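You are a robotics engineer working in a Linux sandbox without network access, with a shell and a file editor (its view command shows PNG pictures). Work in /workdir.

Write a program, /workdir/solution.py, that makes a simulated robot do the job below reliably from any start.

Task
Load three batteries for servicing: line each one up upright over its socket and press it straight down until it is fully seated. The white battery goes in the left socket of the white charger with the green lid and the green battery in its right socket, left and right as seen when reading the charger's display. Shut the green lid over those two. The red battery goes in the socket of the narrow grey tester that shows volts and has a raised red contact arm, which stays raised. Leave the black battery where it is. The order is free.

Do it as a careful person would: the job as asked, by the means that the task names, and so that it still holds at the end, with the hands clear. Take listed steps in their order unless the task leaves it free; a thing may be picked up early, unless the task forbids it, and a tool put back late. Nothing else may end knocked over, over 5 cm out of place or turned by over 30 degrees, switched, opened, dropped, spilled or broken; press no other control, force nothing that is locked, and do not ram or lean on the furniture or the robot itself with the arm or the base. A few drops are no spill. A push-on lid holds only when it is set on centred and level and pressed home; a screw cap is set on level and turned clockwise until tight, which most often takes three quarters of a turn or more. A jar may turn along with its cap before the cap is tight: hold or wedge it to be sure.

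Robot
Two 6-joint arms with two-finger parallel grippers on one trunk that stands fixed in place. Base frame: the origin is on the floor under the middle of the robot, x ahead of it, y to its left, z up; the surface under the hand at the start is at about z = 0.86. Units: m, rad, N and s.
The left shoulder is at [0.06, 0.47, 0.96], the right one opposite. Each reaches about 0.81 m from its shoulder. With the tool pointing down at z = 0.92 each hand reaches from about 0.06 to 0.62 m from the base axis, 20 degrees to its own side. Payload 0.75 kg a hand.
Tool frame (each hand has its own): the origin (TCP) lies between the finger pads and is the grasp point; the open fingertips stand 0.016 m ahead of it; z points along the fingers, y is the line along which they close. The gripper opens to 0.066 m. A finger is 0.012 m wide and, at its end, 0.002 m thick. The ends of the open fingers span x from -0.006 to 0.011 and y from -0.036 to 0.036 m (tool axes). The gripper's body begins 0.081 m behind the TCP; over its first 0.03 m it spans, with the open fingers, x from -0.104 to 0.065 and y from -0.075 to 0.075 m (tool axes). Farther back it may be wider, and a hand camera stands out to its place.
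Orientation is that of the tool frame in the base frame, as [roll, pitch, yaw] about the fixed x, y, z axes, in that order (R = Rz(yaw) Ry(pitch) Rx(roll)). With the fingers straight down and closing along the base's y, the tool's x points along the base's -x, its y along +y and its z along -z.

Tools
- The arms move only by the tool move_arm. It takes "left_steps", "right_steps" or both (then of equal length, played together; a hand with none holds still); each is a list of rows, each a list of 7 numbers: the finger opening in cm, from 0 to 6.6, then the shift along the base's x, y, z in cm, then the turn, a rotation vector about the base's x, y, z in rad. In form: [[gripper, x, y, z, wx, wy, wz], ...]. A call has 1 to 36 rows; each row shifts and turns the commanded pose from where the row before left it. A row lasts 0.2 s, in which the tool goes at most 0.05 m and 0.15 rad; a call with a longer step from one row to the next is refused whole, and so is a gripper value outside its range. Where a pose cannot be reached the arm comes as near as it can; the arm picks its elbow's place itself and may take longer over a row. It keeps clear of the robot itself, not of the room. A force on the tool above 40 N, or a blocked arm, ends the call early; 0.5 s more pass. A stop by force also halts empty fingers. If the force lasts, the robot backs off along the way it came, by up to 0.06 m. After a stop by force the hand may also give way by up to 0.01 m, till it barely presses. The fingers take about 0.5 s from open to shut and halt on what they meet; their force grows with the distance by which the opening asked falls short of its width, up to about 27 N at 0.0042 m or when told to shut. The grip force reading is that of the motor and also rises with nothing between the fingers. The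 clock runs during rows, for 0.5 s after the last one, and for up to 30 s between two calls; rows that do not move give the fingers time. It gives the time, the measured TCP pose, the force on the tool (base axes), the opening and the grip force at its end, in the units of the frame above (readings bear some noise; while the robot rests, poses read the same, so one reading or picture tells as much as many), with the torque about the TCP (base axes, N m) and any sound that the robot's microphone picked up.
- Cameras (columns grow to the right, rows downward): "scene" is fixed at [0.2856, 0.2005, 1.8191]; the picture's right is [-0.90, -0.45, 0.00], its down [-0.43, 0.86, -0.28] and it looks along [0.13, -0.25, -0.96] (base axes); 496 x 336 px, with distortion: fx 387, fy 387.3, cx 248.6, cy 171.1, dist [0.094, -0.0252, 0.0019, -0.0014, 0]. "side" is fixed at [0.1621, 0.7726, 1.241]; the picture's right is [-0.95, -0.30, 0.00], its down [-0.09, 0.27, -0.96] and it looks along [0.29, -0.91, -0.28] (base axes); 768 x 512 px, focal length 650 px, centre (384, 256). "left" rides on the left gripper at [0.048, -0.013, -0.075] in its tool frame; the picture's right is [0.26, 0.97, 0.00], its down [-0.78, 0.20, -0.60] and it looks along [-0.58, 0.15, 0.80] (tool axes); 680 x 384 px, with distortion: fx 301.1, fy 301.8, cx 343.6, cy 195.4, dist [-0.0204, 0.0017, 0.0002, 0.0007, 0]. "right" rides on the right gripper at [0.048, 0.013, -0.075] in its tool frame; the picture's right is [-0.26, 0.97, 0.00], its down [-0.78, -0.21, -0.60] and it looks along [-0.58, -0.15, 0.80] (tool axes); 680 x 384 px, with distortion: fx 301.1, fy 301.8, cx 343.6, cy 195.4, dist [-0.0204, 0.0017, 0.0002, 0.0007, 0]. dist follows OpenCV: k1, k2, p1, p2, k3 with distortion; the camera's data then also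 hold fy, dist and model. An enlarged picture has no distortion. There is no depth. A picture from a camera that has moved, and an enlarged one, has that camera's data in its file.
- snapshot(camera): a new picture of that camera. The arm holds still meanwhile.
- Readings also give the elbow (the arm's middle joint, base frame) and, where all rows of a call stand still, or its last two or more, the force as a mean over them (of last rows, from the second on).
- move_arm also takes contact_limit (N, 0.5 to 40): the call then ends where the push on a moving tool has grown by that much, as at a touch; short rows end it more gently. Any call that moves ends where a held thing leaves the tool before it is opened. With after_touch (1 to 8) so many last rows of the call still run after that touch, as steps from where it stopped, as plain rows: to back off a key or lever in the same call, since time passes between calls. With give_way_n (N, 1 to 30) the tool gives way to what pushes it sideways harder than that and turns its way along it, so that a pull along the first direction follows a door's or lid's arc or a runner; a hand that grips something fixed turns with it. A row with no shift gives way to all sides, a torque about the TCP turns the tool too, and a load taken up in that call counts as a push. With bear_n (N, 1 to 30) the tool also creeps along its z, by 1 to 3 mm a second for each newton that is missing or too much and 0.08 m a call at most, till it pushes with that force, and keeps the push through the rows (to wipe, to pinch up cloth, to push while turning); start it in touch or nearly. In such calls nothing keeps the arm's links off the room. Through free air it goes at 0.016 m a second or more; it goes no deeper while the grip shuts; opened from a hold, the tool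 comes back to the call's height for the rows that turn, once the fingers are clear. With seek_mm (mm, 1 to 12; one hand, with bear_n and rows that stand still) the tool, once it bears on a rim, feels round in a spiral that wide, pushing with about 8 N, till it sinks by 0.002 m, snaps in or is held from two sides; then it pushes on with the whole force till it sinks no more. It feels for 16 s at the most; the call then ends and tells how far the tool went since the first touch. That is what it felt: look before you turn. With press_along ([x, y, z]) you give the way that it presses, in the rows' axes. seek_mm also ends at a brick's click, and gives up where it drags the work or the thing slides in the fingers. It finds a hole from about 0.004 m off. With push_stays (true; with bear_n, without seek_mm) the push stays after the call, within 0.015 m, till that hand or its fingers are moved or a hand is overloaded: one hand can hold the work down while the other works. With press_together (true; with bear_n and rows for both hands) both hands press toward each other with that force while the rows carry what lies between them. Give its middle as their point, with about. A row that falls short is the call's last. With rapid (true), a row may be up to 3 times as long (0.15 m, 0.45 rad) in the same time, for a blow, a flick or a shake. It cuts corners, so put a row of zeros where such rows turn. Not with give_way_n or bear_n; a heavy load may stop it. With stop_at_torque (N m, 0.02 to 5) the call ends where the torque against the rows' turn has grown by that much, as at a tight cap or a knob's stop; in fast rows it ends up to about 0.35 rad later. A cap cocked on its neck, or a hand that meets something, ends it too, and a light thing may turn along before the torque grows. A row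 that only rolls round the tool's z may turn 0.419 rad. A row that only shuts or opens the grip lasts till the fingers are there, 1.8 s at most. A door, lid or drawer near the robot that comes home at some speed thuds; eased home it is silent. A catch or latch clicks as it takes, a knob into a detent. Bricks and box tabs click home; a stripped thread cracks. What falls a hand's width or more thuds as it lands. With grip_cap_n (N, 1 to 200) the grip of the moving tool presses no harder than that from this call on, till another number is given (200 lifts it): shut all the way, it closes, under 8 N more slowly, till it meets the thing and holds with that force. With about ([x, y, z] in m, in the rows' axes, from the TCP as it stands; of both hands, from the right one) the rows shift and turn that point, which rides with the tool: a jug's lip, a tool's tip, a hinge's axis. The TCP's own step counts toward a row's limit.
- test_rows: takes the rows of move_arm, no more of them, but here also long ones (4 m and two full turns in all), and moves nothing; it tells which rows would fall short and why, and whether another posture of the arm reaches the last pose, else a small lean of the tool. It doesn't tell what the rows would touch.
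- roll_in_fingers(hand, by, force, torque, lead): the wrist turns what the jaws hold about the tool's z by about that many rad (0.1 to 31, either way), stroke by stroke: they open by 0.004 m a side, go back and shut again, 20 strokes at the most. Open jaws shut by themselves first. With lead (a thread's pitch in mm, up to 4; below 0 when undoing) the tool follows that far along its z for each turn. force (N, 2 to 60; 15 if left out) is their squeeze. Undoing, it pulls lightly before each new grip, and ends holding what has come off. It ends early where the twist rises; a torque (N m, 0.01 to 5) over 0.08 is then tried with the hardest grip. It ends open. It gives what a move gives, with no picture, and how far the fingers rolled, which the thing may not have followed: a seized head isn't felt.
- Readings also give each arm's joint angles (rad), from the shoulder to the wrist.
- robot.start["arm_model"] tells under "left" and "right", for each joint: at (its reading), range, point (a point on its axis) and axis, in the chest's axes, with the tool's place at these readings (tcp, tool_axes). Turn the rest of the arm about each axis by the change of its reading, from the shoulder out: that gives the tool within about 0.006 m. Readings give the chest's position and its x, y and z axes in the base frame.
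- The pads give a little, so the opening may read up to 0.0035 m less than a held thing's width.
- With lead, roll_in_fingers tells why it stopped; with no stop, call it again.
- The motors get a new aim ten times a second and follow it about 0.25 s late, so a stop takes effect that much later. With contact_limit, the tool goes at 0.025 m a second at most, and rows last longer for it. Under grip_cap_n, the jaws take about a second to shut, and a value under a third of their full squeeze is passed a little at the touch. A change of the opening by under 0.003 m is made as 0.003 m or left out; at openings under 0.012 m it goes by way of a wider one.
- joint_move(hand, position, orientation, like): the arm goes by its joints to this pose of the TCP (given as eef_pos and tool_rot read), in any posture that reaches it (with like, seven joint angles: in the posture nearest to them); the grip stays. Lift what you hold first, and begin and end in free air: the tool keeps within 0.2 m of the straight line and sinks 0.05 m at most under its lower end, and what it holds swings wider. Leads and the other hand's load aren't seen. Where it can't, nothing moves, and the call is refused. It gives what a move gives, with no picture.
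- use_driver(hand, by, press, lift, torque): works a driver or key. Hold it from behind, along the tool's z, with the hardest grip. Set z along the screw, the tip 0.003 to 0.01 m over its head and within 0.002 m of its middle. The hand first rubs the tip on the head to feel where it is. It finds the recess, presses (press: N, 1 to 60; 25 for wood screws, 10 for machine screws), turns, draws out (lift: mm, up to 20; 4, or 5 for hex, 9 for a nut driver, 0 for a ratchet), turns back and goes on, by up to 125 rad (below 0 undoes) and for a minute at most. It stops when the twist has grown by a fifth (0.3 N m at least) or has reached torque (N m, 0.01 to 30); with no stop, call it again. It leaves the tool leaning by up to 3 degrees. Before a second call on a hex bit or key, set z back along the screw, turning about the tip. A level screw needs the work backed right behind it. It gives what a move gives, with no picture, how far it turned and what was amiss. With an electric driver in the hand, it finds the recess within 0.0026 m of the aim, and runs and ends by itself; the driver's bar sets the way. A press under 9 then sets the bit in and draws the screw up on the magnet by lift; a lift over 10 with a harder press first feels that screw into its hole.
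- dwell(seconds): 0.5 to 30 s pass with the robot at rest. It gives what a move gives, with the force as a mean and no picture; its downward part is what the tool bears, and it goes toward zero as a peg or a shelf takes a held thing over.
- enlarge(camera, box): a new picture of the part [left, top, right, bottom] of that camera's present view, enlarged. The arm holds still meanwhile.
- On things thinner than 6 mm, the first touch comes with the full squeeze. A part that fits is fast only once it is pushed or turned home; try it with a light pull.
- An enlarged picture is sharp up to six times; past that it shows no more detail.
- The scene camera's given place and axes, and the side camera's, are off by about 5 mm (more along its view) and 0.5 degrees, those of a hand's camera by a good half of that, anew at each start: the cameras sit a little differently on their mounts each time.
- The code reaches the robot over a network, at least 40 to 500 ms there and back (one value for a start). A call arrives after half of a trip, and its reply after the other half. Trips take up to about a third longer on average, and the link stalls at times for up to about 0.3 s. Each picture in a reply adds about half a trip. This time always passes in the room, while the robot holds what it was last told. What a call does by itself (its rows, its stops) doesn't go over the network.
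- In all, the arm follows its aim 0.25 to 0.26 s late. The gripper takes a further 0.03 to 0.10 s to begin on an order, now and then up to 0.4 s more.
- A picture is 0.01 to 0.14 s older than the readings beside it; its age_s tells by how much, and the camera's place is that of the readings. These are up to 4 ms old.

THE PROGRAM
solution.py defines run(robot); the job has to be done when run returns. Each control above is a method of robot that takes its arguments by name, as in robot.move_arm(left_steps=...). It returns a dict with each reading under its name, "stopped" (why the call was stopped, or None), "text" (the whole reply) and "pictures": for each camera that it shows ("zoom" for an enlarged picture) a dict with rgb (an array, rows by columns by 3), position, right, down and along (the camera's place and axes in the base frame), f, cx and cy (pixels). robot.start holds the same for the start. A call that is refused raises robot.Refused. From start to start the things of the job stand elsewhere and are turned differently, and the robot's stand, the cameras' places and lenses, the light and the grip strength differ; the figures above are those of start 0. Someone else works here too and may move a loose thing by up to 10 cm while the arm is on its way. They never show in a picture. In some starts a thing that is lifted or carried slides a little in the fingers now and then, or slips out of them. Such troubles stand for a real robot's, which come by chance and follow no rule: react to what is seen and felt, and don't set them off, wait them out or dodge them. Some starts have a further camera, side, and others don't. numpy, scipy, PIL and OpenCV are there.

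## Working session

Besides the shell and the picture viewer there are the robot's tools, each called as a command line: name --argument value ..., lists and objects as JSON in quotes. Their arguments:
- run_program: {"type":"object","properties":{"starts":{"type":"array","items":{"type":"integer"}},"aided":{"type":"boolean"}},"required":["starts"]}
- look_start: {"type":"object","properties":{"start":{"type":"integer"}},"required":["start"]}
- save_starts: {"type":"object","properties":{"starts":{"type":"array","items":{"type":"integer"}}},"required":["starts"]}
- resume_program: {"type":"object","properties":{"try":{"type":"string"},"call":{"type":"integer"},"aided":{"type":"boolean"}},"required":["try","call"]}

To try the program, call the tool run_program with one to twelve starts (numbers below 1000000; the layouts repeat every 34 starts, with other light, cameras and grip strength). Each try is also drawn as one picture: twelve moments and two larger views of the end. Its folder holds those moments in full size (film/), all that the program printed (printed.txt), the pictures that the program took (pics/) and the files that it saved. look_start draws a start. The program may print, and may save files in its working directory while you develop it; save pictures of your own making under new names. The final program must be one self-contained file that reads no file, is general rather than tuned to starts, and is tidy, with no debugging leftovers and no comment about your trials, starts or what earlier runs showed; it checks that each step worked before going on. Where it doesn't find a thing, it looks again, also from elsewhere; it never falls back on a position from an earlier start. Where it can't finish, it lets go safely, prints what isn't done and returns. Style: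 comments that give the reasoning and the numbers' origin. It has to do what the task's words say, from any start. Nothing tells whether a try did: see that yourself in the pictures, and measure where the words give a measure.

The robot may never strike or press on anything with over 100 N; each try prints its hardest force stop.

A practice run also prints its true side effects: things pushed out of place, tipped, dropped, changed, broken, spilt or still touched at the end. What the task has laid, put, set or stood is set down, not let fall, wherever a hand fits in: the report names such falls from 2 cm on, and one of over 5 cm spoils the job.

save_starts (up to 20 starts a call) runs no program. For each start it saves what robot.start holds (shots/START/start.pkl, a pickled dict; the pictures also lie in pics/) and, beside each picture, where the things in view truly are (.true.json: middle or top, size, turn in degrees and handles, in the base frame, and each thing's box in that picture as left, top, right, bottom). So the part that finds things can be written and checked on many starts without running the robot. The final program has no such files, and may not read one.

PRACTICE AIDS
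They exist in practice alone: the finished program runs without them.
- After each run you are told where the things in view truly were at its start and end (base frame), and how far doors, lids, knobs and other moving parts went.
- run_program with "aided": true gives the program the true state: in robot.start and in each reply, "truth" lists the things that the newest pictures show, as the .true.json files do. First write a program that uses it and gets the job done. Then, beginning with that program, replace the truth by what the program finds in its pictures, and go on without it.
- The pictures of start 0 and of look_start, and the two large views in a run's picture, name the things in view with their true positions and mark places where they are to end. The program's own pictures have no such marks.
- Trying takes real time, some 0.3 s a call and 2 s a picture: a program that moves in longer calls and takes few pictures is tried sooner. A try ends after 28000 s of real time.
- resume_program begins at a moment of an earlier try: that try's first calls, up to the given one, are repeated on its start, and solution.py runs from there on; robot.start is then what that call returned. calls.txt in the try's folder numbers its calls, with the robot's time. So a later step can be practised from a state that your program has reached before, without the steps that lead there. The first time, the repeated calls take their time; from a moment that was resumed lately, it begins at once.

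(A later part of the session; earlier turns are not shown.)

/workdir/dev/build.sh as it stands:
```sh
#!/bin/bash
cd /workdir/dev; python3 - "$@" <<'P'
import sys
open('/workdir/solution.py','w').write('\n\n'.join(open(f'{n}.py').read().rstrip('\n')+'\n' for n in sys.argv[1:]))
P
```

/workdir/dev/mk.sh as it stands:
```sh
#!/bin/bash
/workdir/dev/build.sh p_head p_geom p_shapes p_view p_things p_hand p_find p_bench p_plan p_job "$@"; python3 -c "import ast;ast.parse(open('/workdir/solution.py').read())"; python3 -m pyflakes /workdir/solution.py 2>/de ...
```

```bash
cd /workdir; cat dev/p_job.py dev/p_debug.py
```

```text
# ----------------------------------------------------------------------------------------------
# The job
# ----------------------------------------------------------------------------------------------
class Job:
    def __init__(self, robot):
        readings = dict(robot.start)
        self.hands = [Hand(robot, readings, name) for name in ("left", "right")]
        self.bench = Bench(robot)

    # Seeing from a hand ---------------------------------------------------------------------------

    def sight(self, hand, view, device, spread, angle):
        """Correct the hand's pose by a device in its picture, if that shows within about `spread` metres
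        and `angle` radians of where it should."""
        bench, eye = self.bench, hand.camera().inv()
        expected, pivot = eye @ bench.places[device], bench.places[device].inv()(hand.pose().p)
        others = placed(bench.scenery(but=device) + bench.loose(), eye) + hand.fingers() + hand.load()
        # A hand that is turned off its reading sees everything shifted, and rolled about the line of sight.
        guesses = [expected.nudged(np.r_[0, 0, 0, unit(expected.p) * roll], expected.p)
                   for roll in angle * np.array([0, -1, 1, -2, 2])]
        radius = 2 * (spread + angle * np.linalg.norm(expected.p))
        shifts = grid((radius, radius, 2 * spread), radius / 12)
        fit = track(view, bench.shapes(device), guesses, shifts, [spread] * 3 + [angle] * 3, others, pivot)
        if fit.share < 0.45 or fit.count < 25:
            raise Setback(f"the {device} is not where it was")
        hand.correct(bench.places[device] @ fit.pose.inv())

    def view_from_above(self, hand, spot):
        """A picture from 0.21 m up that has the spot between the open fingers."""
        heading = 0.6 * hand.bearing(spot)
        poses = [Pose(spot + about_z(heading) @ [-back, 0, 0.21], tool_axes(heading, lean))
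                 for back, lean in ((0.135, 0.26), (0.17, 0.4), (0.21, 0.55))]
        self.travel(hand, next((pose for pose in poses if hand.strain([pose]) < 1), poses[-1]))
        return hand.look()

    def calibrate(self, hand, device):
        """Find the camera's place on the hand, and by how much the hand's readings are off."""
        if not hand.calibrated:
            view = self.view_from_above(hand, self.bench.places[device].p)
            hand.find_mount(view)
            self.sight(hand, view, device, 0.008, 0.05)
            hand.calibrated = True

    def sight_battery(self, hand, colour, cell, spread, vote=False):
        """Correct the hand's position by the battery that it is about to grip, and check its colour."""
        view, camera = hand.look(), hand.camera()
        eye = camera.inv()
        others = placed(self.bench.scenery() + self.bench.loose(but=cell), eye) + hand.fingers()
        fit = track(view, battery_shapes(colour, shaded=True), [eye @ cell.pose], grid([2.5 * spread] * 3, spread / 3),
                    [spread] * 3 + [0.015, 0.015, FIXED], others, MIDDLE, swell=1.0)
        if fit.share < 0.4 or fit.count < 15:
            cell.doubts += 1
            raise Setback(f"the {colour} battery is not where it was")
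        if vote:
            _, votes = likeness(view, fit.pose(MIDDLE)[None], fit.pose.R[:, 2], view.cover(others))
            cell.votes = cell.votes + votes[0]
            if COLOURS[cell.votes.argmax()] != colour:
                raise Setback(f"what was taken for the {colour} battery is of another colour")
        hand.shift = hand.shift + cell.middle() - (camera @ fit.pose)(MIDDLE)

    def sight_load(self, hand, view):
        """Measure how the battery lies in the fingers. It can only slide and pivot between the pads."""
        tool = hand.mount.inv()
        others = placed(self.bench.scenery(), hand.camera().inv()) + hand.fingers()
        guesses = [tool @ hand.held.nudged([0, 0, 0, 0, pitch, 0], PAD) for pitch in (0, -0.1, 0.1, -0.25, 0.25)]
        fit = track(view, battery_shapes(hand.colour, shaded=True), guesses, grid((0.01, 0, 0.01), 0.001) @ tool.R.T,
                    (0.002, 0.001, 0.004, 0.015, 0.03, FIXED), others, GRIP_HEIGHT * UP, swell=1.5)
        if fit.share > 0.4 and fit.count >= 15:
            hand.held = hand.mount @ fit.pose

    # Moving ---------------------------------------------------------------------------------------

    def travel(self, hand, target):
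        above, beyond, _ = route(hand, self.bench.obstacles(), target)
        # Friction can leave a rising hand 3 cm short, so the height is checked before it moves across.
        hand.settle(above, (0.02, 0.02, 0.01), step=0.015)
        hand.glide(beyond, step=0.025 if hand.held else 0.04)
        hand.settle(target, 0.006, step=0.012)

    def retire(self, but=None):
        """Take both hands straight up and out of the scene camera's way."""
        for hand in self.hands:
            now = hand.pose()
            if hand is not but and np.linalg.norm(now.p - hand.parking.p) > 0.05:
                hand.settle(Pose([*now.p[:2], max(now.p[2], BENCH + 0.13)], now.R), (0.02, 0.02, 0.01), step=0.015)
                hand.opening = 0 if hand.held else 0.066
                hand.glide(Pose([*hand.pose().p[:2], max(now.p[2], BENCH + 0.2)], now.R), hand.parking, step=0.04)

    # Steps ----------------------------------------------------------------------------------------

    def search(self, colour):
        """Look with the hands' cameras for a battery that the scene camera doesn't show for certain."""
        bench, cell = self.bench, self.bench.named().get(colour)
        spots = [np.array([x, y, BENCH]) for x in (0.5, 0.62) for y in np.arange(-0.4, 0.41, 0.2)]
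        spots.sort(key=lambda spot: np.linalg.norm(spot - bench.socket(colour)))
        if cell and cell.belief(colour) > 0.01:
            spots.insert(0, np.array([cell.pose.p[0] + 0.03, cell.pose.p[1], BENCH]))
        for spot in spots:
            hand = self.hands[int(spot[1] < 0)]
            self.retire(but=hand)
            self.calibrate(hand, "tester" if hand.name == "left" else "charger")
            view, camera = self.view_from_above(hand, spot), hand.camera()
            bench.add(find_cells(view, camera, SPOTS, bench.scenery() + placed(hand.fingers(), camera)))
            if bench.believed(colour) > 0.15:
                break
        self.retire()

    def pick(self, hand, colour, cell, held, heading):
        first, *rest = stations(cell.pose.p, heading, held, TO_BATTERY)
        hand.opening = OPENING
        self.travel(hand, first)
        self.sight_battery(hand, colour, cell, 0.008, vote=True)
        for pose, near in zip(rest, (0.003, 0.0015)):
            hand.settle(pose, (near, near, 0.004))
            self.sight_battery(hand, colour, cell, 0.003)
        hand.settle(rest[-1], (0.0015, 0.0015, 0.003))
        if not hand.settle(rest[-1], (0.0025, 0.0025, 0.004)):
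            raise Setback(f"the hand does not get to the {colour} battery")
        hand.set_fingers(0)
        # The pads give, so that a battery of 14 mm reads as 12.
        if not 0.009 < hand.read("finger_gap") < 0.016:
            hand.set_fingers(OPENING)
            raise Setback(f"the fingers missed the {colour} battery")
        hand.held, hand.colour = hand.pose().inv() @ Pose(cell.pose.p, about_z(heading)), colour
        hand.held.p[1] += PAD[1] - hand.held(GRIP_HEIGHT * UP)[1]  # the jaws have centred it
        self.bench.cells.remove(cell)
        hand.settle(hand.pose().shifted(0.05 * UP), (0.01, 0.01, 0.012))
        self.sight_load(hand, hand.look())

    def lower(self, hand, goal):
        """Lower the hand toward its goal in steps of 3 mm until it presses, then ease off again. The force
        reading is mostly friction, so the push counts from its value at the last free step: 5 N at the
        goal, 9 N above it. Gives how far above the goal the hand has stopped."""
        free, owed = 12.0, 0.0
        for _ in range(50):
            before = hand.pose().p[2]
            hand.follow([Pose([*goal.p[:2], before - 0.003], goal.R)])
            sunk, push = before - hand.pose().p[2], hand.read("contact_force")[2]
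            height = hand.pose().p[2] - goal.p[2]
            free, owed = (max(push, 3), 0.0) if sunk > 0.002 else (free, owed + 0.003 - sunk)
            if owed > 0.005 and push > min(free + (5 if height < 0.002 else 9), 28) or height < -0.008:
                break
        hand.follow([hand.pose().shifted(min(owed, 0.015) * UP)])
        return height

    def let_go(self, hand, way_out):
        hand.held, hand.colour = None, None
        hand.set_fingers(0.034)
        hand.settle(hand.pose().shifted(0.02 * UP), (0.01, 0.01, 0.008))
        hand.glide(*way_out)

    def insert(self, hand):
        colour, device, socket = hand.colour, SOCKETS[hand.colour][0], self.bench.socket(hand.colour)
        cost, heading = best_heading(hand, self.bench.obstacles(), socket, hand.held, TO_SOCKET)
        if not np.isfinite(cost):
            return self.stand_down(hand)

        def station(k, aside=(0, 0, 0)):
            return stations(socket + about_z(heading) @ aside, heading, hand.held, TO_SOCKET)[k]

        def look(spread, angle):
            view = hand.look()
            self.sight(hand, view, device, spread, angle)
            self.sight_load(hand, view)

        self.travel(hand, station(0))
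        look(0.005, 0.02)
        hand.settle(station(1), 0.003)
        look(0.002, 0.01)
        # The camera judges distance worst, so after a landing on the rim, nearer and farther come first.
        for aside in mm((0, 0, 0), (0, 0, 0), (-2.5, 0, 0), (2.5, 0, 0), (0, -2, 0), (0, 2, 0)):
            hand.settle(station(2, aside), (0.0015, 0.0015, 0.004))
            look(0.001, 0.005)
            hand.settle(station(2, aside), (0.001, 0.001, 0.004))
            if self.lower(hand, station(3, aside)) < 0.012:
                # The picture tells whether it is the battery that has gone down, or only the fingers.
                self.sight_load(hand, hand.look())
                if (hand.pose() @ hand.held).p[2] < socket[2] + 0.004:
                    self.bench.seated.add(colour)
                    return self.let_go(hand, [station(1), station(0)])
            hand.settle(Pose([*hand.pose().p[:2], station(2).p[2]], hand.pose().R), (0.01, 0.01, 0.004))
        raise Setback(f"the {colour} battery does not go into its socket")

    def stand_down(self, hand):
        """Stand the held battery on a free spot of the bench."""
        spot, heading = plan_rest(self.bench, hand)
        *way_out, goal = stations(spot, heading, hand.held, TO_BATTERY)
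        self.travel(hand, goal.shifted(0.015 * UP))
        self.sight_load(hand, hand.look())
        self.lower(hand, stations(spot, heading, hand.held, TO_BATTERY)[-1])
        self.bench.add([Cell(Pose(spot), 1.0, 1000.0 * (np.array(COLOURS) == hand.colour))])
        self.let_go(hand, way_out[:1])

    def fetch(self, colour):
        if self.bench.believed(colour) < 0.1:
            self.search(colour)
        if self.bench.believed(colour) < 0.02:
            raise Setback(f"the {colour} battery is not to be seen")
        cell = self.bench.named()[colour]
        hand, held, heading = plan_load(self.bench, self.hands, colour, cell)
        self.calibrate(hand, SOCKETS[colour][0])
        self.pick(hand, colour, cell, held, heading)
        return hand

    def shut_lid(self):
        hand, poses = plan_lid(self.bench, self.hands)
        self.calibrate(hand, "charger")
        self.travel(hand, poses[0])
        self.sight(hand, hand.look(), "charger", 0.005, 0.02)
        hand.settle(poses[1], 0.003)
        self.sight(hand, hand.look(), "charger", 0.002, 0.01)
        hand.settle(poses[1], 0.003)
        for start, target in zip(poses[1:], poses[2:]):
            hand.creep(start, target)

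    def run(self):
        for _ in range(9):
            try:
                self.retire()
                self.bench.carried = {hand.colour for hand in self.hands if hand.held}
                self.bench.survey()
                left = [colour for colour in SOCKETS if colour not in self.bench.seated]
                holder = next((hand for hand in self.hands if hand.held), None)
                if holder or left:
                    self.insert(holder or self.fetch(left[0]))
                elif self.bench.lid > 0:
                    self.shut_lid()
                else:
                    return
            except Setback as reason:
                print(reason)


def run(robot):
    Job(robot).run()
import pickle, time, traceback
SEATED=[]
np.set_printoptions(precision=1,suppress=True,linewidth=220)
DBG=dict(n=0,truth={},robot=None,log=open('log.txt','w'),fits=[])
def say(*a): print(f"[{DBG['n']}]",*a,file=DBG['log'],flush=True)
class Spy:
    def __init__(s,r): s.r=r; s.start=r.start; s.Refused=r.Refused; s.note(r.start)
    def note(s,rep):
        T=rep.get('truth')
        if T: DBG['truth']=T['things'] if isinstance(T,dict) else T
        for t in DBG['truth']:
            if t['name']=='battery charger lid' and abs(t['now']-DBG.get('lid',100.2))>.25:
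                DBG['lid']=t['now']; j=DBG.get('job'); h=j and j.hands[1]
                say('LID',t['now'],j and (j.bench.places['charger'].inv()(h.pose()(mm(2,34,20)))-HINGE)*1000)
    def __getattr__(s,k):
        def f(**a):
            rep=getattr(s.r,k)(**a); DBG['n']+=1
            if DBG.get('job'): DBG['job'].hands[0].readings.update(rep)
            s.note(rep); DBG.setdefault('calls',[]).append((k,a,{x:v for x,v in rep.items() if x not in('pictures','text')}))
            odd=[x for x in rep if 'joints allow' not in x and 'mean force' not in x and x!='taken' and 'times; it' not in x and x not in s.start and x not in('stopped','text','pictures','truth')]
            if rep['stopped'] or odd: say('!!',k,rep['stopped'],{x:rep[x] for x in odd})
            return rep
        return f
def T_():
    out=[]
    for t in DBG['truth']:
        if 'batter' in t['name'] and ('rechargeable' in t['name'] or 'alkaline' in t['name']): out.append(t)
    return out
def true_near(p):
    c=[(np.linalg.norm(np.array(t['centre'])-p),i,t) for i,t in enumerate(T_()) if 'centre' in t]
    return min(c)[2] if c else None
def true_well(p):
    c=[np.array(t['top']) for t in DBG['truth'] if 'well' in t['name'] and 'top' in t]
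    return min(c,key=lambda w:np.linalg.norm(w-p)) if c else None
_track=track
def track(*a,**k):
    f=_track(*a,**k); DBG['fits'].append(f"{f.share:.2f}/{f.count}"); return f
def fits():
    s=' '.join(DBG['fits']); DBG['fits'].clear(); return s
def wrap(cls,name,after):
    f=getattr(cls,name)
    def g(self,*a,**k):
        hand=a[0] if a and isinstance(a[0],Hand) else self if isinstance(self,Hand) else None
        before=(hand.pose(),hand.held,hand.mount) if hand else None
        try: r=f(self,*a,**k)
        except Setback as e: say(name,'SETBACK',e,fits()); raise
        after(self,before,r,*a,**k); return r
    setattr(cls,name,g)
def dpose(a,b): return f"d={(b.p-a.p)*1000} r={np.degrees(turn_of(b.R@a.R.T))}"
def load_state(job,hand,colour):
    B=hand.pose()@hand.held; s=job.bench.socket(colour); t=true_near(B(MIDDLE)); w=true_well(s)
    out=f"est mid-sock {(B(MIDDLE)-s)*1000} lean {np.degrees(B.R[:2,2])}"
    if t and w is not None: out+=f" err {(B(MIDDLE)-s-np.array(t['centre'])+w)*1000} tilt {t.get('tilt')}"
        
    return out
wrap(Job,'sight',lambda s,b,r,hand,view,dev,*a,**k: say('sight',hand.name,dev,fits(),dpose(b[0],hand.pose())))
wrap(Hand,'find_mount',lambda s,b,r,view: say('mount',s.name,fits(),dpose(b[2],s.mount)))
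wrap(Job,'sight_battery',lambda s,b,r,hand,col,cell,sp,**k: say('battery',col,fits(),(hand.pose().p-b[0].p)*1000,'pad-axis',(hand.pose()(PAD)-cell.pose.p)*1000))
wrap(Job,'sight_load',lambda s,b,r,hand,view: say('load',hand.colour,fits(),dpose(b[1],hand.held),load_state(s,hand,hand.colour)))
wrap(Bench,'survey',lambda s,b,r: say('survey',{d:(p.p[:2]*1000,round(np.degrees(turn_of(p.R)[2]),1)) for d,p in s.places.items()},'lid',round(np.degrees(s.lid)),{c:(k.pose.p[:2]*1000,round(float(k.belief(c)),2),'' if k.stands() else 'LYING') for c,k in s.named().items()},len(s.cells)))
wrap(Job,'lower',lambda s,b,r,hand,*a: say('lowered to',round(r*1000,1),' '.join(DBG.pop('steps',[]))))
_settle=Hand.settle
def settle(s,target,near,**k):
    n=DBG['n']; r=_settle(s,target,near,**k)
    if not r: say('  settle',r,DBG['n']-n,dpose(target,s.pose()))
    return r
Hand.settle=settle
_lower=Job.lower
def lower(s,hand,goal):
    f=hand.follow; DBG['steps']=[]
    def follow(*a,**k):
        r=f(*a,**k); d=(hand.pose().p-goal.p)*1000; DBG['steps'].append(f"({d[0]:.1f},{d[1]:.1f},{d[2]:.1f}|{hand.read('contact_force')[2]:.0f})"); return r
    hand.follow=follow
    try: return _lower(s,hand,goal)
    finally: del hand.follow
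Job.lower=lower
_plan=plan_load
def plan_load(b,h,c,cell):
    r=_plan(b,h,c,cell); say('plan',c,r[0].name,'lean',round(np.degrees(np.arccos(-r[1].R[2,2]))),'heading',round(np.degrees(r[2]))); return r
_take=take
def take(robot,camera,box=None):
    v=_take(robot,camera,box); j=DBG.get('job')
    if j and camera!='scene':
        h=[h for h in j.hands if h.name==camera][0]
        DBG.setdefault('states',{})[DBG['n']]=dict(hand=camera,pose=(h.pose().p,h.pose().R),mount=(h.mount.p,h.mount.R),colour=h.colour,held=h.held and (h.held.p,h.held.R),gap=float(h.read('finger_gap')),places={d:(p.p,p.R) for d,p in j.bench.places.items()},cells={c:(k.pose.p,k.pose.R) for c,k in j.bench.named().items()},lid=j.bench.lid,seated=set(j.bench.seated),carried=set(j.bench.carried),truth=DBG['truth'])
    return v
def run(robot):
    j=DBG['job']=Job(Spy(robot))
    j.bench.seated=set(SEATED)
    try: j.run()
    except Exception: print(traceback.format_exc())
    pickle.dump(DBG.get('states'),open('states.pkl','wb')); pickle.dump(DBG.get('calls'),open('calls.pkl','wb')); say('end')
```

```bash
cd /workdir; dev/mk.sh p_debug; cat dev/lg.sh; ls runs
```

```text
#!/bin/bash
# lg.sh RUN [grep pattern]
cat /workdir/runs/$1*/log.txt | grep -v "joints allow\|'taken'\|times; it" | sed 's/np.float64//g; s/array//g; s/  */ /g; s/\[ /[/g; s/ \]/]/g; s/((/(/g; s/))/)/g' | grep -E "${2:-.}"
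003_start0
004_start0
005_start0
006_start0
007_start0
008_start0
009_start0
010_start1
010_start11
010_start13
010_start2
011_start2
012_start2
013_start0
013_start11
013_start28
013_start30
013_start5
013_start7
```

run_program --starts '[5,28,3,4,6,8]' --aided true

```text
start 5: the program ran to its end; ended at 408 s after 217 calls; force stops 0; side effects: none; picture: runs/014_start5/film.png
truly, at the start (base frame, m): rechargeable battery middle [0.457, 0.023, 0.885], turned -178.0 degrees; battery charger first well top [0.57, 0.03, 0.882], turned -90.0 degrees; rechargeable battery middle [0.378, -0.053, 0.885], turned 53.0 degrees; battery charger second well top [0.57, -0.03, 0.882], turned -90.0 degrees; battery charger lid middle [0.619, 0.0, 0.97], turned to 100.2 degrees (shut 0.0, open 105.0); alkaline battery middle [0.5, 0.254, 0.885], turned -140.0 degrees; battery tester well top [0.47, 0.17, 0.882], turned -90.0 degrees; alkaline battery middle [0.34, -0.02, 0.885], turned 90.0 degrees; battery tester contact lid middle [0.518, 0.17, 0.97], turned to 100.1 degrees (shut 0.0, open 105.0); battery tester test button middle [0.432, 0.142, 0.885], slid to -0.0 (shut 0.0, open 0.003); light bulb middle [0.408, -0.24, 0.917], turned 90.0 degrees; battery tester middle [0.45, 0.17, 0.898], turned -90.0 degrees; light bulb middle [0.408, -0.335, 0.917], turned 90.0 degrees; drive eraser start button middle [0.653, 0.23, 1.003], slid to -0.0 (shut 0.0, open 0.003); bulb stand middle [0.408, -0.335, 0.871], turned -90.0 degrees; battery charger middle [0.55, 0.0, 0.896], turned -90.0 degrees
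truly, at the end (base frame, m): rechargeable battery middle [0.571, 0.029, 0.907], turned -169.0 degrees; battery charger first well top [0.571, 0.029, 0.882], turned -89.0 degrees; rechargeable battery middle [0.571, -0.031, 0.907], turned -74.0 degrees; battery charger lid middle [0.579, -0.001, 0.937], turned to 0.4 degrees (shut 0.0, open 105.0); alkaline battery middle [0.469, 0.171, 0.907], turned -122.0 degrees; battery tester well top [0.47, 0.17, 0.882], turned -90.0 degrees; light bulb middle [0.408, -0.24, 0.917], turned 90.0 degrees; alkaline battery middle [0.34, -0.02, 0.885], turned 90.0 degrees; light bulb middle [0.408, -0.335, 0.917], turned 90.0 degrees; battery tester test button middle [0.432, 0.142, 0.885], slid to -0.0 (shut 0.0, open 0.003); battery tester middle [0.45, 0.17, 0.898], turned -90.0 degrees; bulb stand middle [0.408, -0.335, 0.871], turned -90.0 degrees; light bulb middle [0.408, -0.43, 0.917], turned 90.0 degrees; battery tester contact lid middle [0.518, 0.17, 0.97], turned to 100.4 degrees (shut 0.0, open 105.0)
truly, parts that move: battery charger lid turns from 0 (shut) to 105 (open) degrees: 100.2 at the start, 0.3 to 101.3 on the way, 0.4 at the end; battery tester contact lid turns from 0 (shut) to 105 (open) degrees: 100.1 at the start, 100.1 to 100.4 on the way, 100.4 at the end; battery tester test button slides from 0 (shut) to 3 (open) mm: -0 at the start, -0 to -0 on the way, -0 at the end; drive eraser start button slides from 0 (shut) to 3 (open) mm: -0 at the start, -0 to -0 on the way, -0 at the end; drive eraser drawer slides from 0 (shut) to 170 (open) mm: 0 at the start, 0 to 0 on the way, 0 at the end; bulb tester test button slides from 0 (shut) to 3 (open) mm: -0 at the start, -0 to -0 on the way, -0 at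 the end

start 28: the program ran to its end; ended at 330 s after 203 calls; force stops 0; side effects: none; picture: runs/014_start28/film.png
truly, at the start (base frame, m): rechargeable battery middle [0.47, -0.037, 0.885], turned -31.0 degrees; battery charger first well top [0.62, -0.07, 0.882], turned -90.0 degrees; rechargeable battery middle [0.485, -0.164, 0.885], turned -31.0 degrees; battery charger second well top [0.62, -0.13, 0.882], turned -90.0 degrees; battery charger lid middle [0.669, -0.1, 0.97], turned to 100.2 degrees (shut 0.0, open 105.0); alkaline battery middle [0.432, 0.291, 0.885], turned -109.0 degrees; battery tester well top [0.52, 0.07, 0.882], turned -90.0 degrees; alkaline battery middle [0.39, -0.12, 0.885], turned 90.0 degrees; battery tester test button middle [0.482, 0.042, 0.885], slid to -0.0 (shut 0.0, open 0.003); battery tester contact lid middle [0.568, 0.07, 0.97], turned to 100.1 degrees (shut 0.0, open 105.0); battery tester middle [0.5, 0.07, 0.898], turned -90.0 degrees; light bulb middle [0.458, -0.34, 0.917], turned 90.0 degrees; hard drive middle [0.428, 0.385, 0.873], turned -90.0 degrees; light bulb middle [0.458, -0.435, 0.917], turned 90.0 degrees; battery charger middle [0.6, -0.1, 0.896], turned -90.0 degrees; drive eraser start button middle [0.703, 0.13, 1.003], slid to -0.0 (shut 0.0, open 0.003)
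truly, at the end (base frame, m): rechargeable battery middle [0.618, -0.073, 0.907], turned -41.0 degrees; battery charger first well top [0.62, -0.07, 0.882], turned -89.0 degrees; rechargeable battery middle [0.619, -0.132, 0.907], turned -55.0 degrees; battery charger second well top [0.621, -0.13, 0.882], turned -89.0 degrees; battery charger lid middle [0.628, -0.1, 0.937], turned to 0.4 degrees (shut 0.0, open 105.0); alkaline battery middle [0.518, 0.071, 0.907], turned 173.0 degrees; battery tester well top [0.52, 0.07, 0.882], turned -90.0 degrees; alkaline battery middle [0.39, -0.12, 0.885], turned 90.0 degrees; light bulb middle [0.458, -0.34, 0.917], turned 90.0 degrees
truly, parts that move: battery charger lid turns from 0 (shut) to 105 (open) degrees: 100.2 at the start, 0.4 to 101.3 on the way, 0.4 at the end; battery tester test button slides from 0 (shut) to 3 (open) mm: -0 at the start, -0 to -0 on the way, -0 at the end; battery tester contact lid turns from 0 (shut) to 105 (open) degrees: 100.1 at the start, 100.1 to 100.4 on the way, 100.4 at the end; drive eraser start button slides from 0 (shut) to 3 (open) mm: -0 at the start, -0 to -0 on the way, -0 at the end; drive eraser drawer slides from 0 (shut) to 170 (open) mm: 0 at the start, 0 to 0 on the way, 0 at the end

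start 3: the program ran to its end; ended at 351 s after 202 calls; force stops 0; side effects: none; picture: runs/014_start3/film.png
truly, at the start (base frame, m): rechargeable battery middle [0.461, 0.029, 0.885], turned -23.0 degrees; battery charger first well top [0.57, -0.02, 0.882], turned -90.0 degrees; rechargeable battery middle [0.484, -0.17, 0.885], turned 39.0 degrees; battery charger second well top [0.57, -0.08, 0.882], turned -90.0 degrees; battery charger lid middle [0.619, -0.05, 0.97], turned to 100.2 degrees (shut 0.0, open 105.0); alkaline battery middle [0.454, 0.233, 0.885], turned 77.0 degrees; battery tester well top [0.47, 0.12, 0.882], turned -90.0 degrees; alkaline battery middle [0.34, -0.07, 0.885], turned 90.0 degrees; battery tester test button middle [0.432, 0.092, 0.885], slid to -0.0 (shut 0.0, open 0.003); battery tester contact lid middle [0.518, 0.12, 0.97], turned to 100.1 degrees (shut 0.0, open 105.0); light bulb middle [0.408, -0.29, 0.917], turned 90.0 degrees; battery tester middle [0.45, 0.12, 0.898], turned -90.0 degrees; battery charger middle [0.55, -0.05, 0.896], turned -90.0 degrees; light bulb middle [0.408, -0.385, 0.917], turned 90.0 degrees; hard drive middle [0.378, 0.435, 0.873], turned -90.0 degrees; bulb stand middle [0.408, -0.385, 0.871], turned -90.0 degrees
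truly, at the end (base frame, m): rechargeable battery middle [0.571, -0.019, 0.907], turned -36.0 degrees; battery charger first well top [0.571, -0.02, 0.882], turned -90.0 degrees; rechargeable battery middle [0.573, -0.08, 0.907], turned 80.0 degrees; battery charger second well top [0.571, -0.08, 0.882], turned -90.0 degrees; battery charger lid middle [0.578, -0.05, 0.937], turned to 0.4 degrees (shut 0.0, open 105.0); alkaline battery middle [0.468, 0.122, 0.907], turned 103.0 degrees; battery tester well top [0.47, 0.12, 0.882], turned -90.0 degrees; alkaline battery middle [0.34, -0.07, 0.885], turned 90.0 degrees; light bulb middle [0.408, -0.29, 0.917], turned 90.0 degrees; light bulb middle [0.408, -0.385, 0.917], turned 90.0 degrees; battery tester test button middle [0.432, 0.092, 0.885], slid to -0.0 (shut 0.0, open 0.003); bulb stand middle [0.408, -0.385, 0.871], turned -90.0 degrees; hard drive middle [0.378, 0.435, 0.873], turned -90.0 degrees; battery tester middle [0.45, 0.12, 0.898], turned -90.0 degrees
truly, parts that move: battery charger lid turns from 0 (shut) to 105 (open) degrees: 100.2 at the start, 0.4 to 100.9 on the way, 0.4 at the end; battery tester test button slides from 0 (shut) to 3 (open) mm: -0 at the start, -0 to -0 on the way, -0 at the end; battery tester contact lid turns from 0 (shut) to 105 (open) degrees: 100.1 at the start, 100.1 to 101.2 on the way, 101.2 at the end; bulb tester test button slides from 0 (shut) to 3 (open) mm: -0 at the start, -0 to -0 on the way, -0 at the end; drive eraser start button slides from 0 (shut) to 3 (open) mm: -0 at the start, -0 to -0 on the way, -0 at the end; drive eraser drawer slides from 0 (shut) to 170 (open) mm: 0 at the start, 0 to 0 on the way, 0 at the end

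start 4: the program ran to its end; ended at 391 s after 225 calls; force stops 0; side effects: none; picture: runs/014_start4/film.png
truly, at the start (base frame, m): rechargeable battery middle [0.39, -0.131, 0.885], turned -97.0 degrees; battery charger first well top [0.57, -0.12, 0.882], turned -90.0 degrees; rechargeable battery middle [0.373, -0.258, 0.885], turned -144.0 degrees; battery charger second well top [0.57, -0.18, 0.882], turned -90.0 degrees; battery charger lid middle [0.619, -0.15, 0.97], turned to 100.2 degrees (shut 0.0, open 105.0); alkaline battery middle [0.359, 0.09, 0.885], turned -163.0 degrees; battery tester well top [0.47, 0.02, 0.882], turned -90.0 degrees; light bulb middle [0.408, -0.39, 0.917], turned 90.0 degrees; alkaline battery middle [0.34, -0.17, 0.885], turned 90.0 degrees; battery tester contact lid middle [0.518, 0.02, 0.97], turned to 100.1 degrees (shut 0.0, open 105.0); battery tester test button middle [0.432, -0.008, 0.885], slid to -0.0 (shut 0.0, open 0.003); battery tester middle [0.45, 0.02, 0.898], turned -90.0 degrees; light bulb middle [0.408, -0.485, 0.917], turned 90.0 degrees; bulb stand middle [0.408, -0.485, 0.871], turned -90.0 degrees; battery charger middle [0.55, -0.15, 0.896], turned -90.0 degrees; hard drive middle [0.378, 0.335, 0.873], turned -90.0 degrees
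truly, at the end (base frame, m): rechargeable battery middle [0.568, -0.123, 0.907], turned -115.0 degrees; battery charger first well top [0.57, -0.121, 0.882], turned -89.0 degrees; rechargeable battery middle [0.57, -0.182, 0.907], turned -155.0 degrees; battery charger second well top [0.571, -0.181, 0.882], turned -89.0 degrees; battery charger lid middle [0.578, -0.151, 0.937], turned to 0.4 degrees (shut 0.0, open 105.0); alkaline battery middle [0.468, 0.022, 0.907], turned -137.0 degrees; battery tester well top [0.47, 0.02, 0.882], turned -90.0 degrees; alkaline battery middle [0.34, -0.17, 0.885], turned 90.0 degrees; hard drive middle [0.378, 0.335, 0.873], turned -90.0 degrees; light bulb middle [0.408, -0.39, 0.917], turned 90.0 degrees
truly, parts that move: battery charger lid turns from 0 (shut) to 105 (open) degrees: 100.2 at the start, 0.4 to 103.1 on the way, 0.4 at the end; battery tester contact lid turns from 0 (shut) to 105 (open) degrees: 100.1 at the start, 100.1 to 100.5 on the way, 100.5 at the end; battery tester test button slides from 0 (shut) to 3 (open) mm: -0 at the start, -0 to -0 on the way, -0 at the end; drive eraser start button slides from 0 (shut) to 3 (open) mm: -0 at the start, -0 to -0 on the way, -0 at the end; drive eraser drawer slides from 0 (shut) to 170 (open) mm: 0 at the start, 0 to 0 on the way, 0 at the end; bulb tester test button slides from 0 (shut) to 3 (open) mm: -0 at the start, -0 to -0 on the way, -0 at the end

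start 6: the program ran to its end; ended at 442 s after 209 calls; force stops 0; side effects: none; picture: runs/014_start6/film.png
truly, at the start (base frame, m): rechargeable battery middle [0.372, -0.094, 0.885], turned 34.0 degrees; battery charger first well top [0.57, -0.12, 0.882], turned -90.0 degrees; rechargeable battery middle [0.371, -0.219, 0.885], turned -73.0 degrees; battery charger second well top [0.57, -0.18, 0.882], turned -90.0 degrees; battery charger lid middle [0.619, -0.15, 0.97], turned to 100.2 degrees (shut 0.0, open 105.0); alkaline battery middle [0.486, 0.226, 0.885], turned -114.0 degrees; battery tester well top [0.47, 0.02, 0.882], turned -90.0 degrees; alkaline battery middle [0.34, -0.17, 0.885], turned 90.0 degrees; battery tester contact lid middle [0.518, 0.02, 0.97], turned to 100.1 degrees (shut 0.0, open 105.0); battery tester test button middle [0.432, -0.008, 0.885], slid to -0.0 (shut 0.0, open 0.003); battery tester middle [0.45, 0.02, 0.898], turned -90.0 degrees; light bulb middle [0.408, -0.39, 0.917], turned 90.0 degrees; battery charger middle [0.55, -0.15, 0.896], turned -90.0 degrees; hard drive middle [0.378, 0.335, 0.873], turned -90.0 degrees; light bulb middle [0.408, -0.485, 0.917], turned 90.0 degrees; drive eraser start button middle [0.653, 0.08, 1.003], slid to -0.0 (shut 0.0, open 0.003)
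truly, at the end (base frame, m): rechargeable battery middle [0.569, -0.123, 0.907], turned 5.0 degrees; battery charger first well top [0.57, -0.122, 0.882], turned -88.0 degrees; rechargeable battery middle [0.573, -0.18, 0.907], turned -118.0 degrees; battery charger second well top [0.572, -0.182, 0.882], turned -88.0 degrees; battery charger lid middle [0.579, -0.152, 0.937], turned to 0.4 degrees (shut 0.0, open 105.0); alkaline battery middle [0.467, 0.023, 0.907], turned -157.0 degrees; battery tester well top [0.469, 0.021, 0.882], turned -89.0 degrees; alkaline battery middle [0.34, -0.17, 0.885], turned 90.0 degrees; light bulb middle [0.408, -0.39, 0.917], turned 90.0 degrees; hard drive middle [0.378, 0.335, 0.873], turned -90.0 degrees
truly, parts that move: battery charger lid turns from 0 (shut) to 105 (open) degrees: 100.2 at the start, 0.4 to 100.8 on the way, 0.4 at the end; battery tester contact lid turns from 0 (shut) to 105 (open) degrees: 100.1 at the start, 100.1 to 105 on the way, 105 at the end; battery tester test button slides from 0 (shut) to 3 (open) mm: -0 at the start, -0 to -0 on the way, -0 at the end; drive eraser start button slides from 0 (shut) to 3 (open) mm: -0 at the start, -0 to -0 on the way, -0 at the end; drive eraser drawer slides from 0 (shut) to 170 (open) mm: 0 at the start, 0 to 0 on the way, 0 at the end; bulb tester test button slides from 0 (shut) to 3 (open) mm: -0 at the start, -0 to -0 on the way, -0 at the end

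start 8: the program ran to its end; ended at 383 s after 198 calls; force stops 0; side effects: none; picture: runs/014_start8/film.png
truly, at the start (base frame, m): rechargeable battery middle [0.452, -0.053, 0.885], turned -154.0 degrees; battery charger first well top [0.57, -0.07, 0.882], turned -90.0 degrees; rechargeable battery middle [0.406, -0.25, 0.885], turned 178.0 degrees; battery charger second well top [0.57, -0.13, 0.882], turned -90.0 degrees; battery charger lid middle [0.619, -0.1, 0.97], turned to 100.2 degrees (shut 0.0, open 105.0); alkaline battery middle [0.379, 0.141, 0.885], turned 17.0 degrees; battery tester well top [0.47, 0.07, 0.882], turned -90.0 degrees; alkaline battery middle [0.34, -0.12, 0.885], turned 90.0 degrees; battery tester test button middle [0.432, 0.042, 0.885], slid to -0.0 (shut 0.0, open 0.003); battery tester contact lid middle [0.518, 0.07, 0.97], turned to 100.1 degrees (shut 0.0, open 105.0); battery tester middle [0.45, 0.07, 0.898], turned -90.0 degrees; light bulb middle [0.408, -0.34, 0.917], turned 90.0 degrees; battery charger middle [0.55, -0.1, 0.896], turned -90.0 degrees; light bulb middle [0.408, -0.435, 0.917], turned 90.0 degrees; drive eraser start button middle [0.653, 0.13, 1.003], slid to -0.0 (shut 0.0, open 0.003); hard drive middle [0.378, 0.385, 0.873], turned -90.0 degrees
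truly, at the end (base frame, m): rechargeable battery middle [0.572, -0.072, 0.907], turned 178.0 degrees; battery charger first well top [0.57, -0.072, 0.882], turned -88.0 degrees; rechargeable battery middle [0.572, -0.132, 0.907], turned -134.0 degrees; battery charger second well top [0.572, -0.132, 0.882], turned -88.0 degrees; battery charger lid middle [0.579, -0.102, 0.937], turned to 0.4 degrees (shut 0.0, open 105.0); alkaline battery middle [0.468, 0.072, 0.907], turned 68.0 degrees; battery tester well top [0.47, 0.071, 0.882], turned -90.0 degrees; alkaline battery middle [0.34, -0.12, 0.885], turned 90.0 degrees; light bulb middle [0.408, -0.34, 0.917], turned 90.0 degrees; light bulb middle [0.408, -0.435, 0.917], turned 90.0 degrees; hard drive middle [0.378, 0.385, 0.873], turned -90.0 degrees; battery tester test button middle [0.432, 0.043, 0.885], slid to -0.0 (shut 0.0, open 0.003)
truly, parts that move: battery charger lid turns from 0 (shut) to 105 (open) degrees: 100.2 at the start, 0.4 to 100.8 on the way, 0.4 at the end; battery tester test button slides from 0 (shut) to 3 (open) mm: -0 at the start, -0 to -0 on the way, -0 at the end; battery tester contact lid turns from 0 (shut) to 105 (open) degrees: 100.1 at the start, 100.1 to 101.6 on the way, 101.6 at the end; drive eraser start button slides from 0 (shut) to 3 (open) mm: -0 at the start, -0 to -0 on the way, -0 at the end; drive eraser drawer slides from 0 (shut) to 170 (open) mm: 0 at the start, 0 to 0 on the way, 0 at the end; bulb tester test button slides from 0 (shut) to 3 (open) mm: -0 at the start, -0 to -0 on the way, -0 at the end
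```

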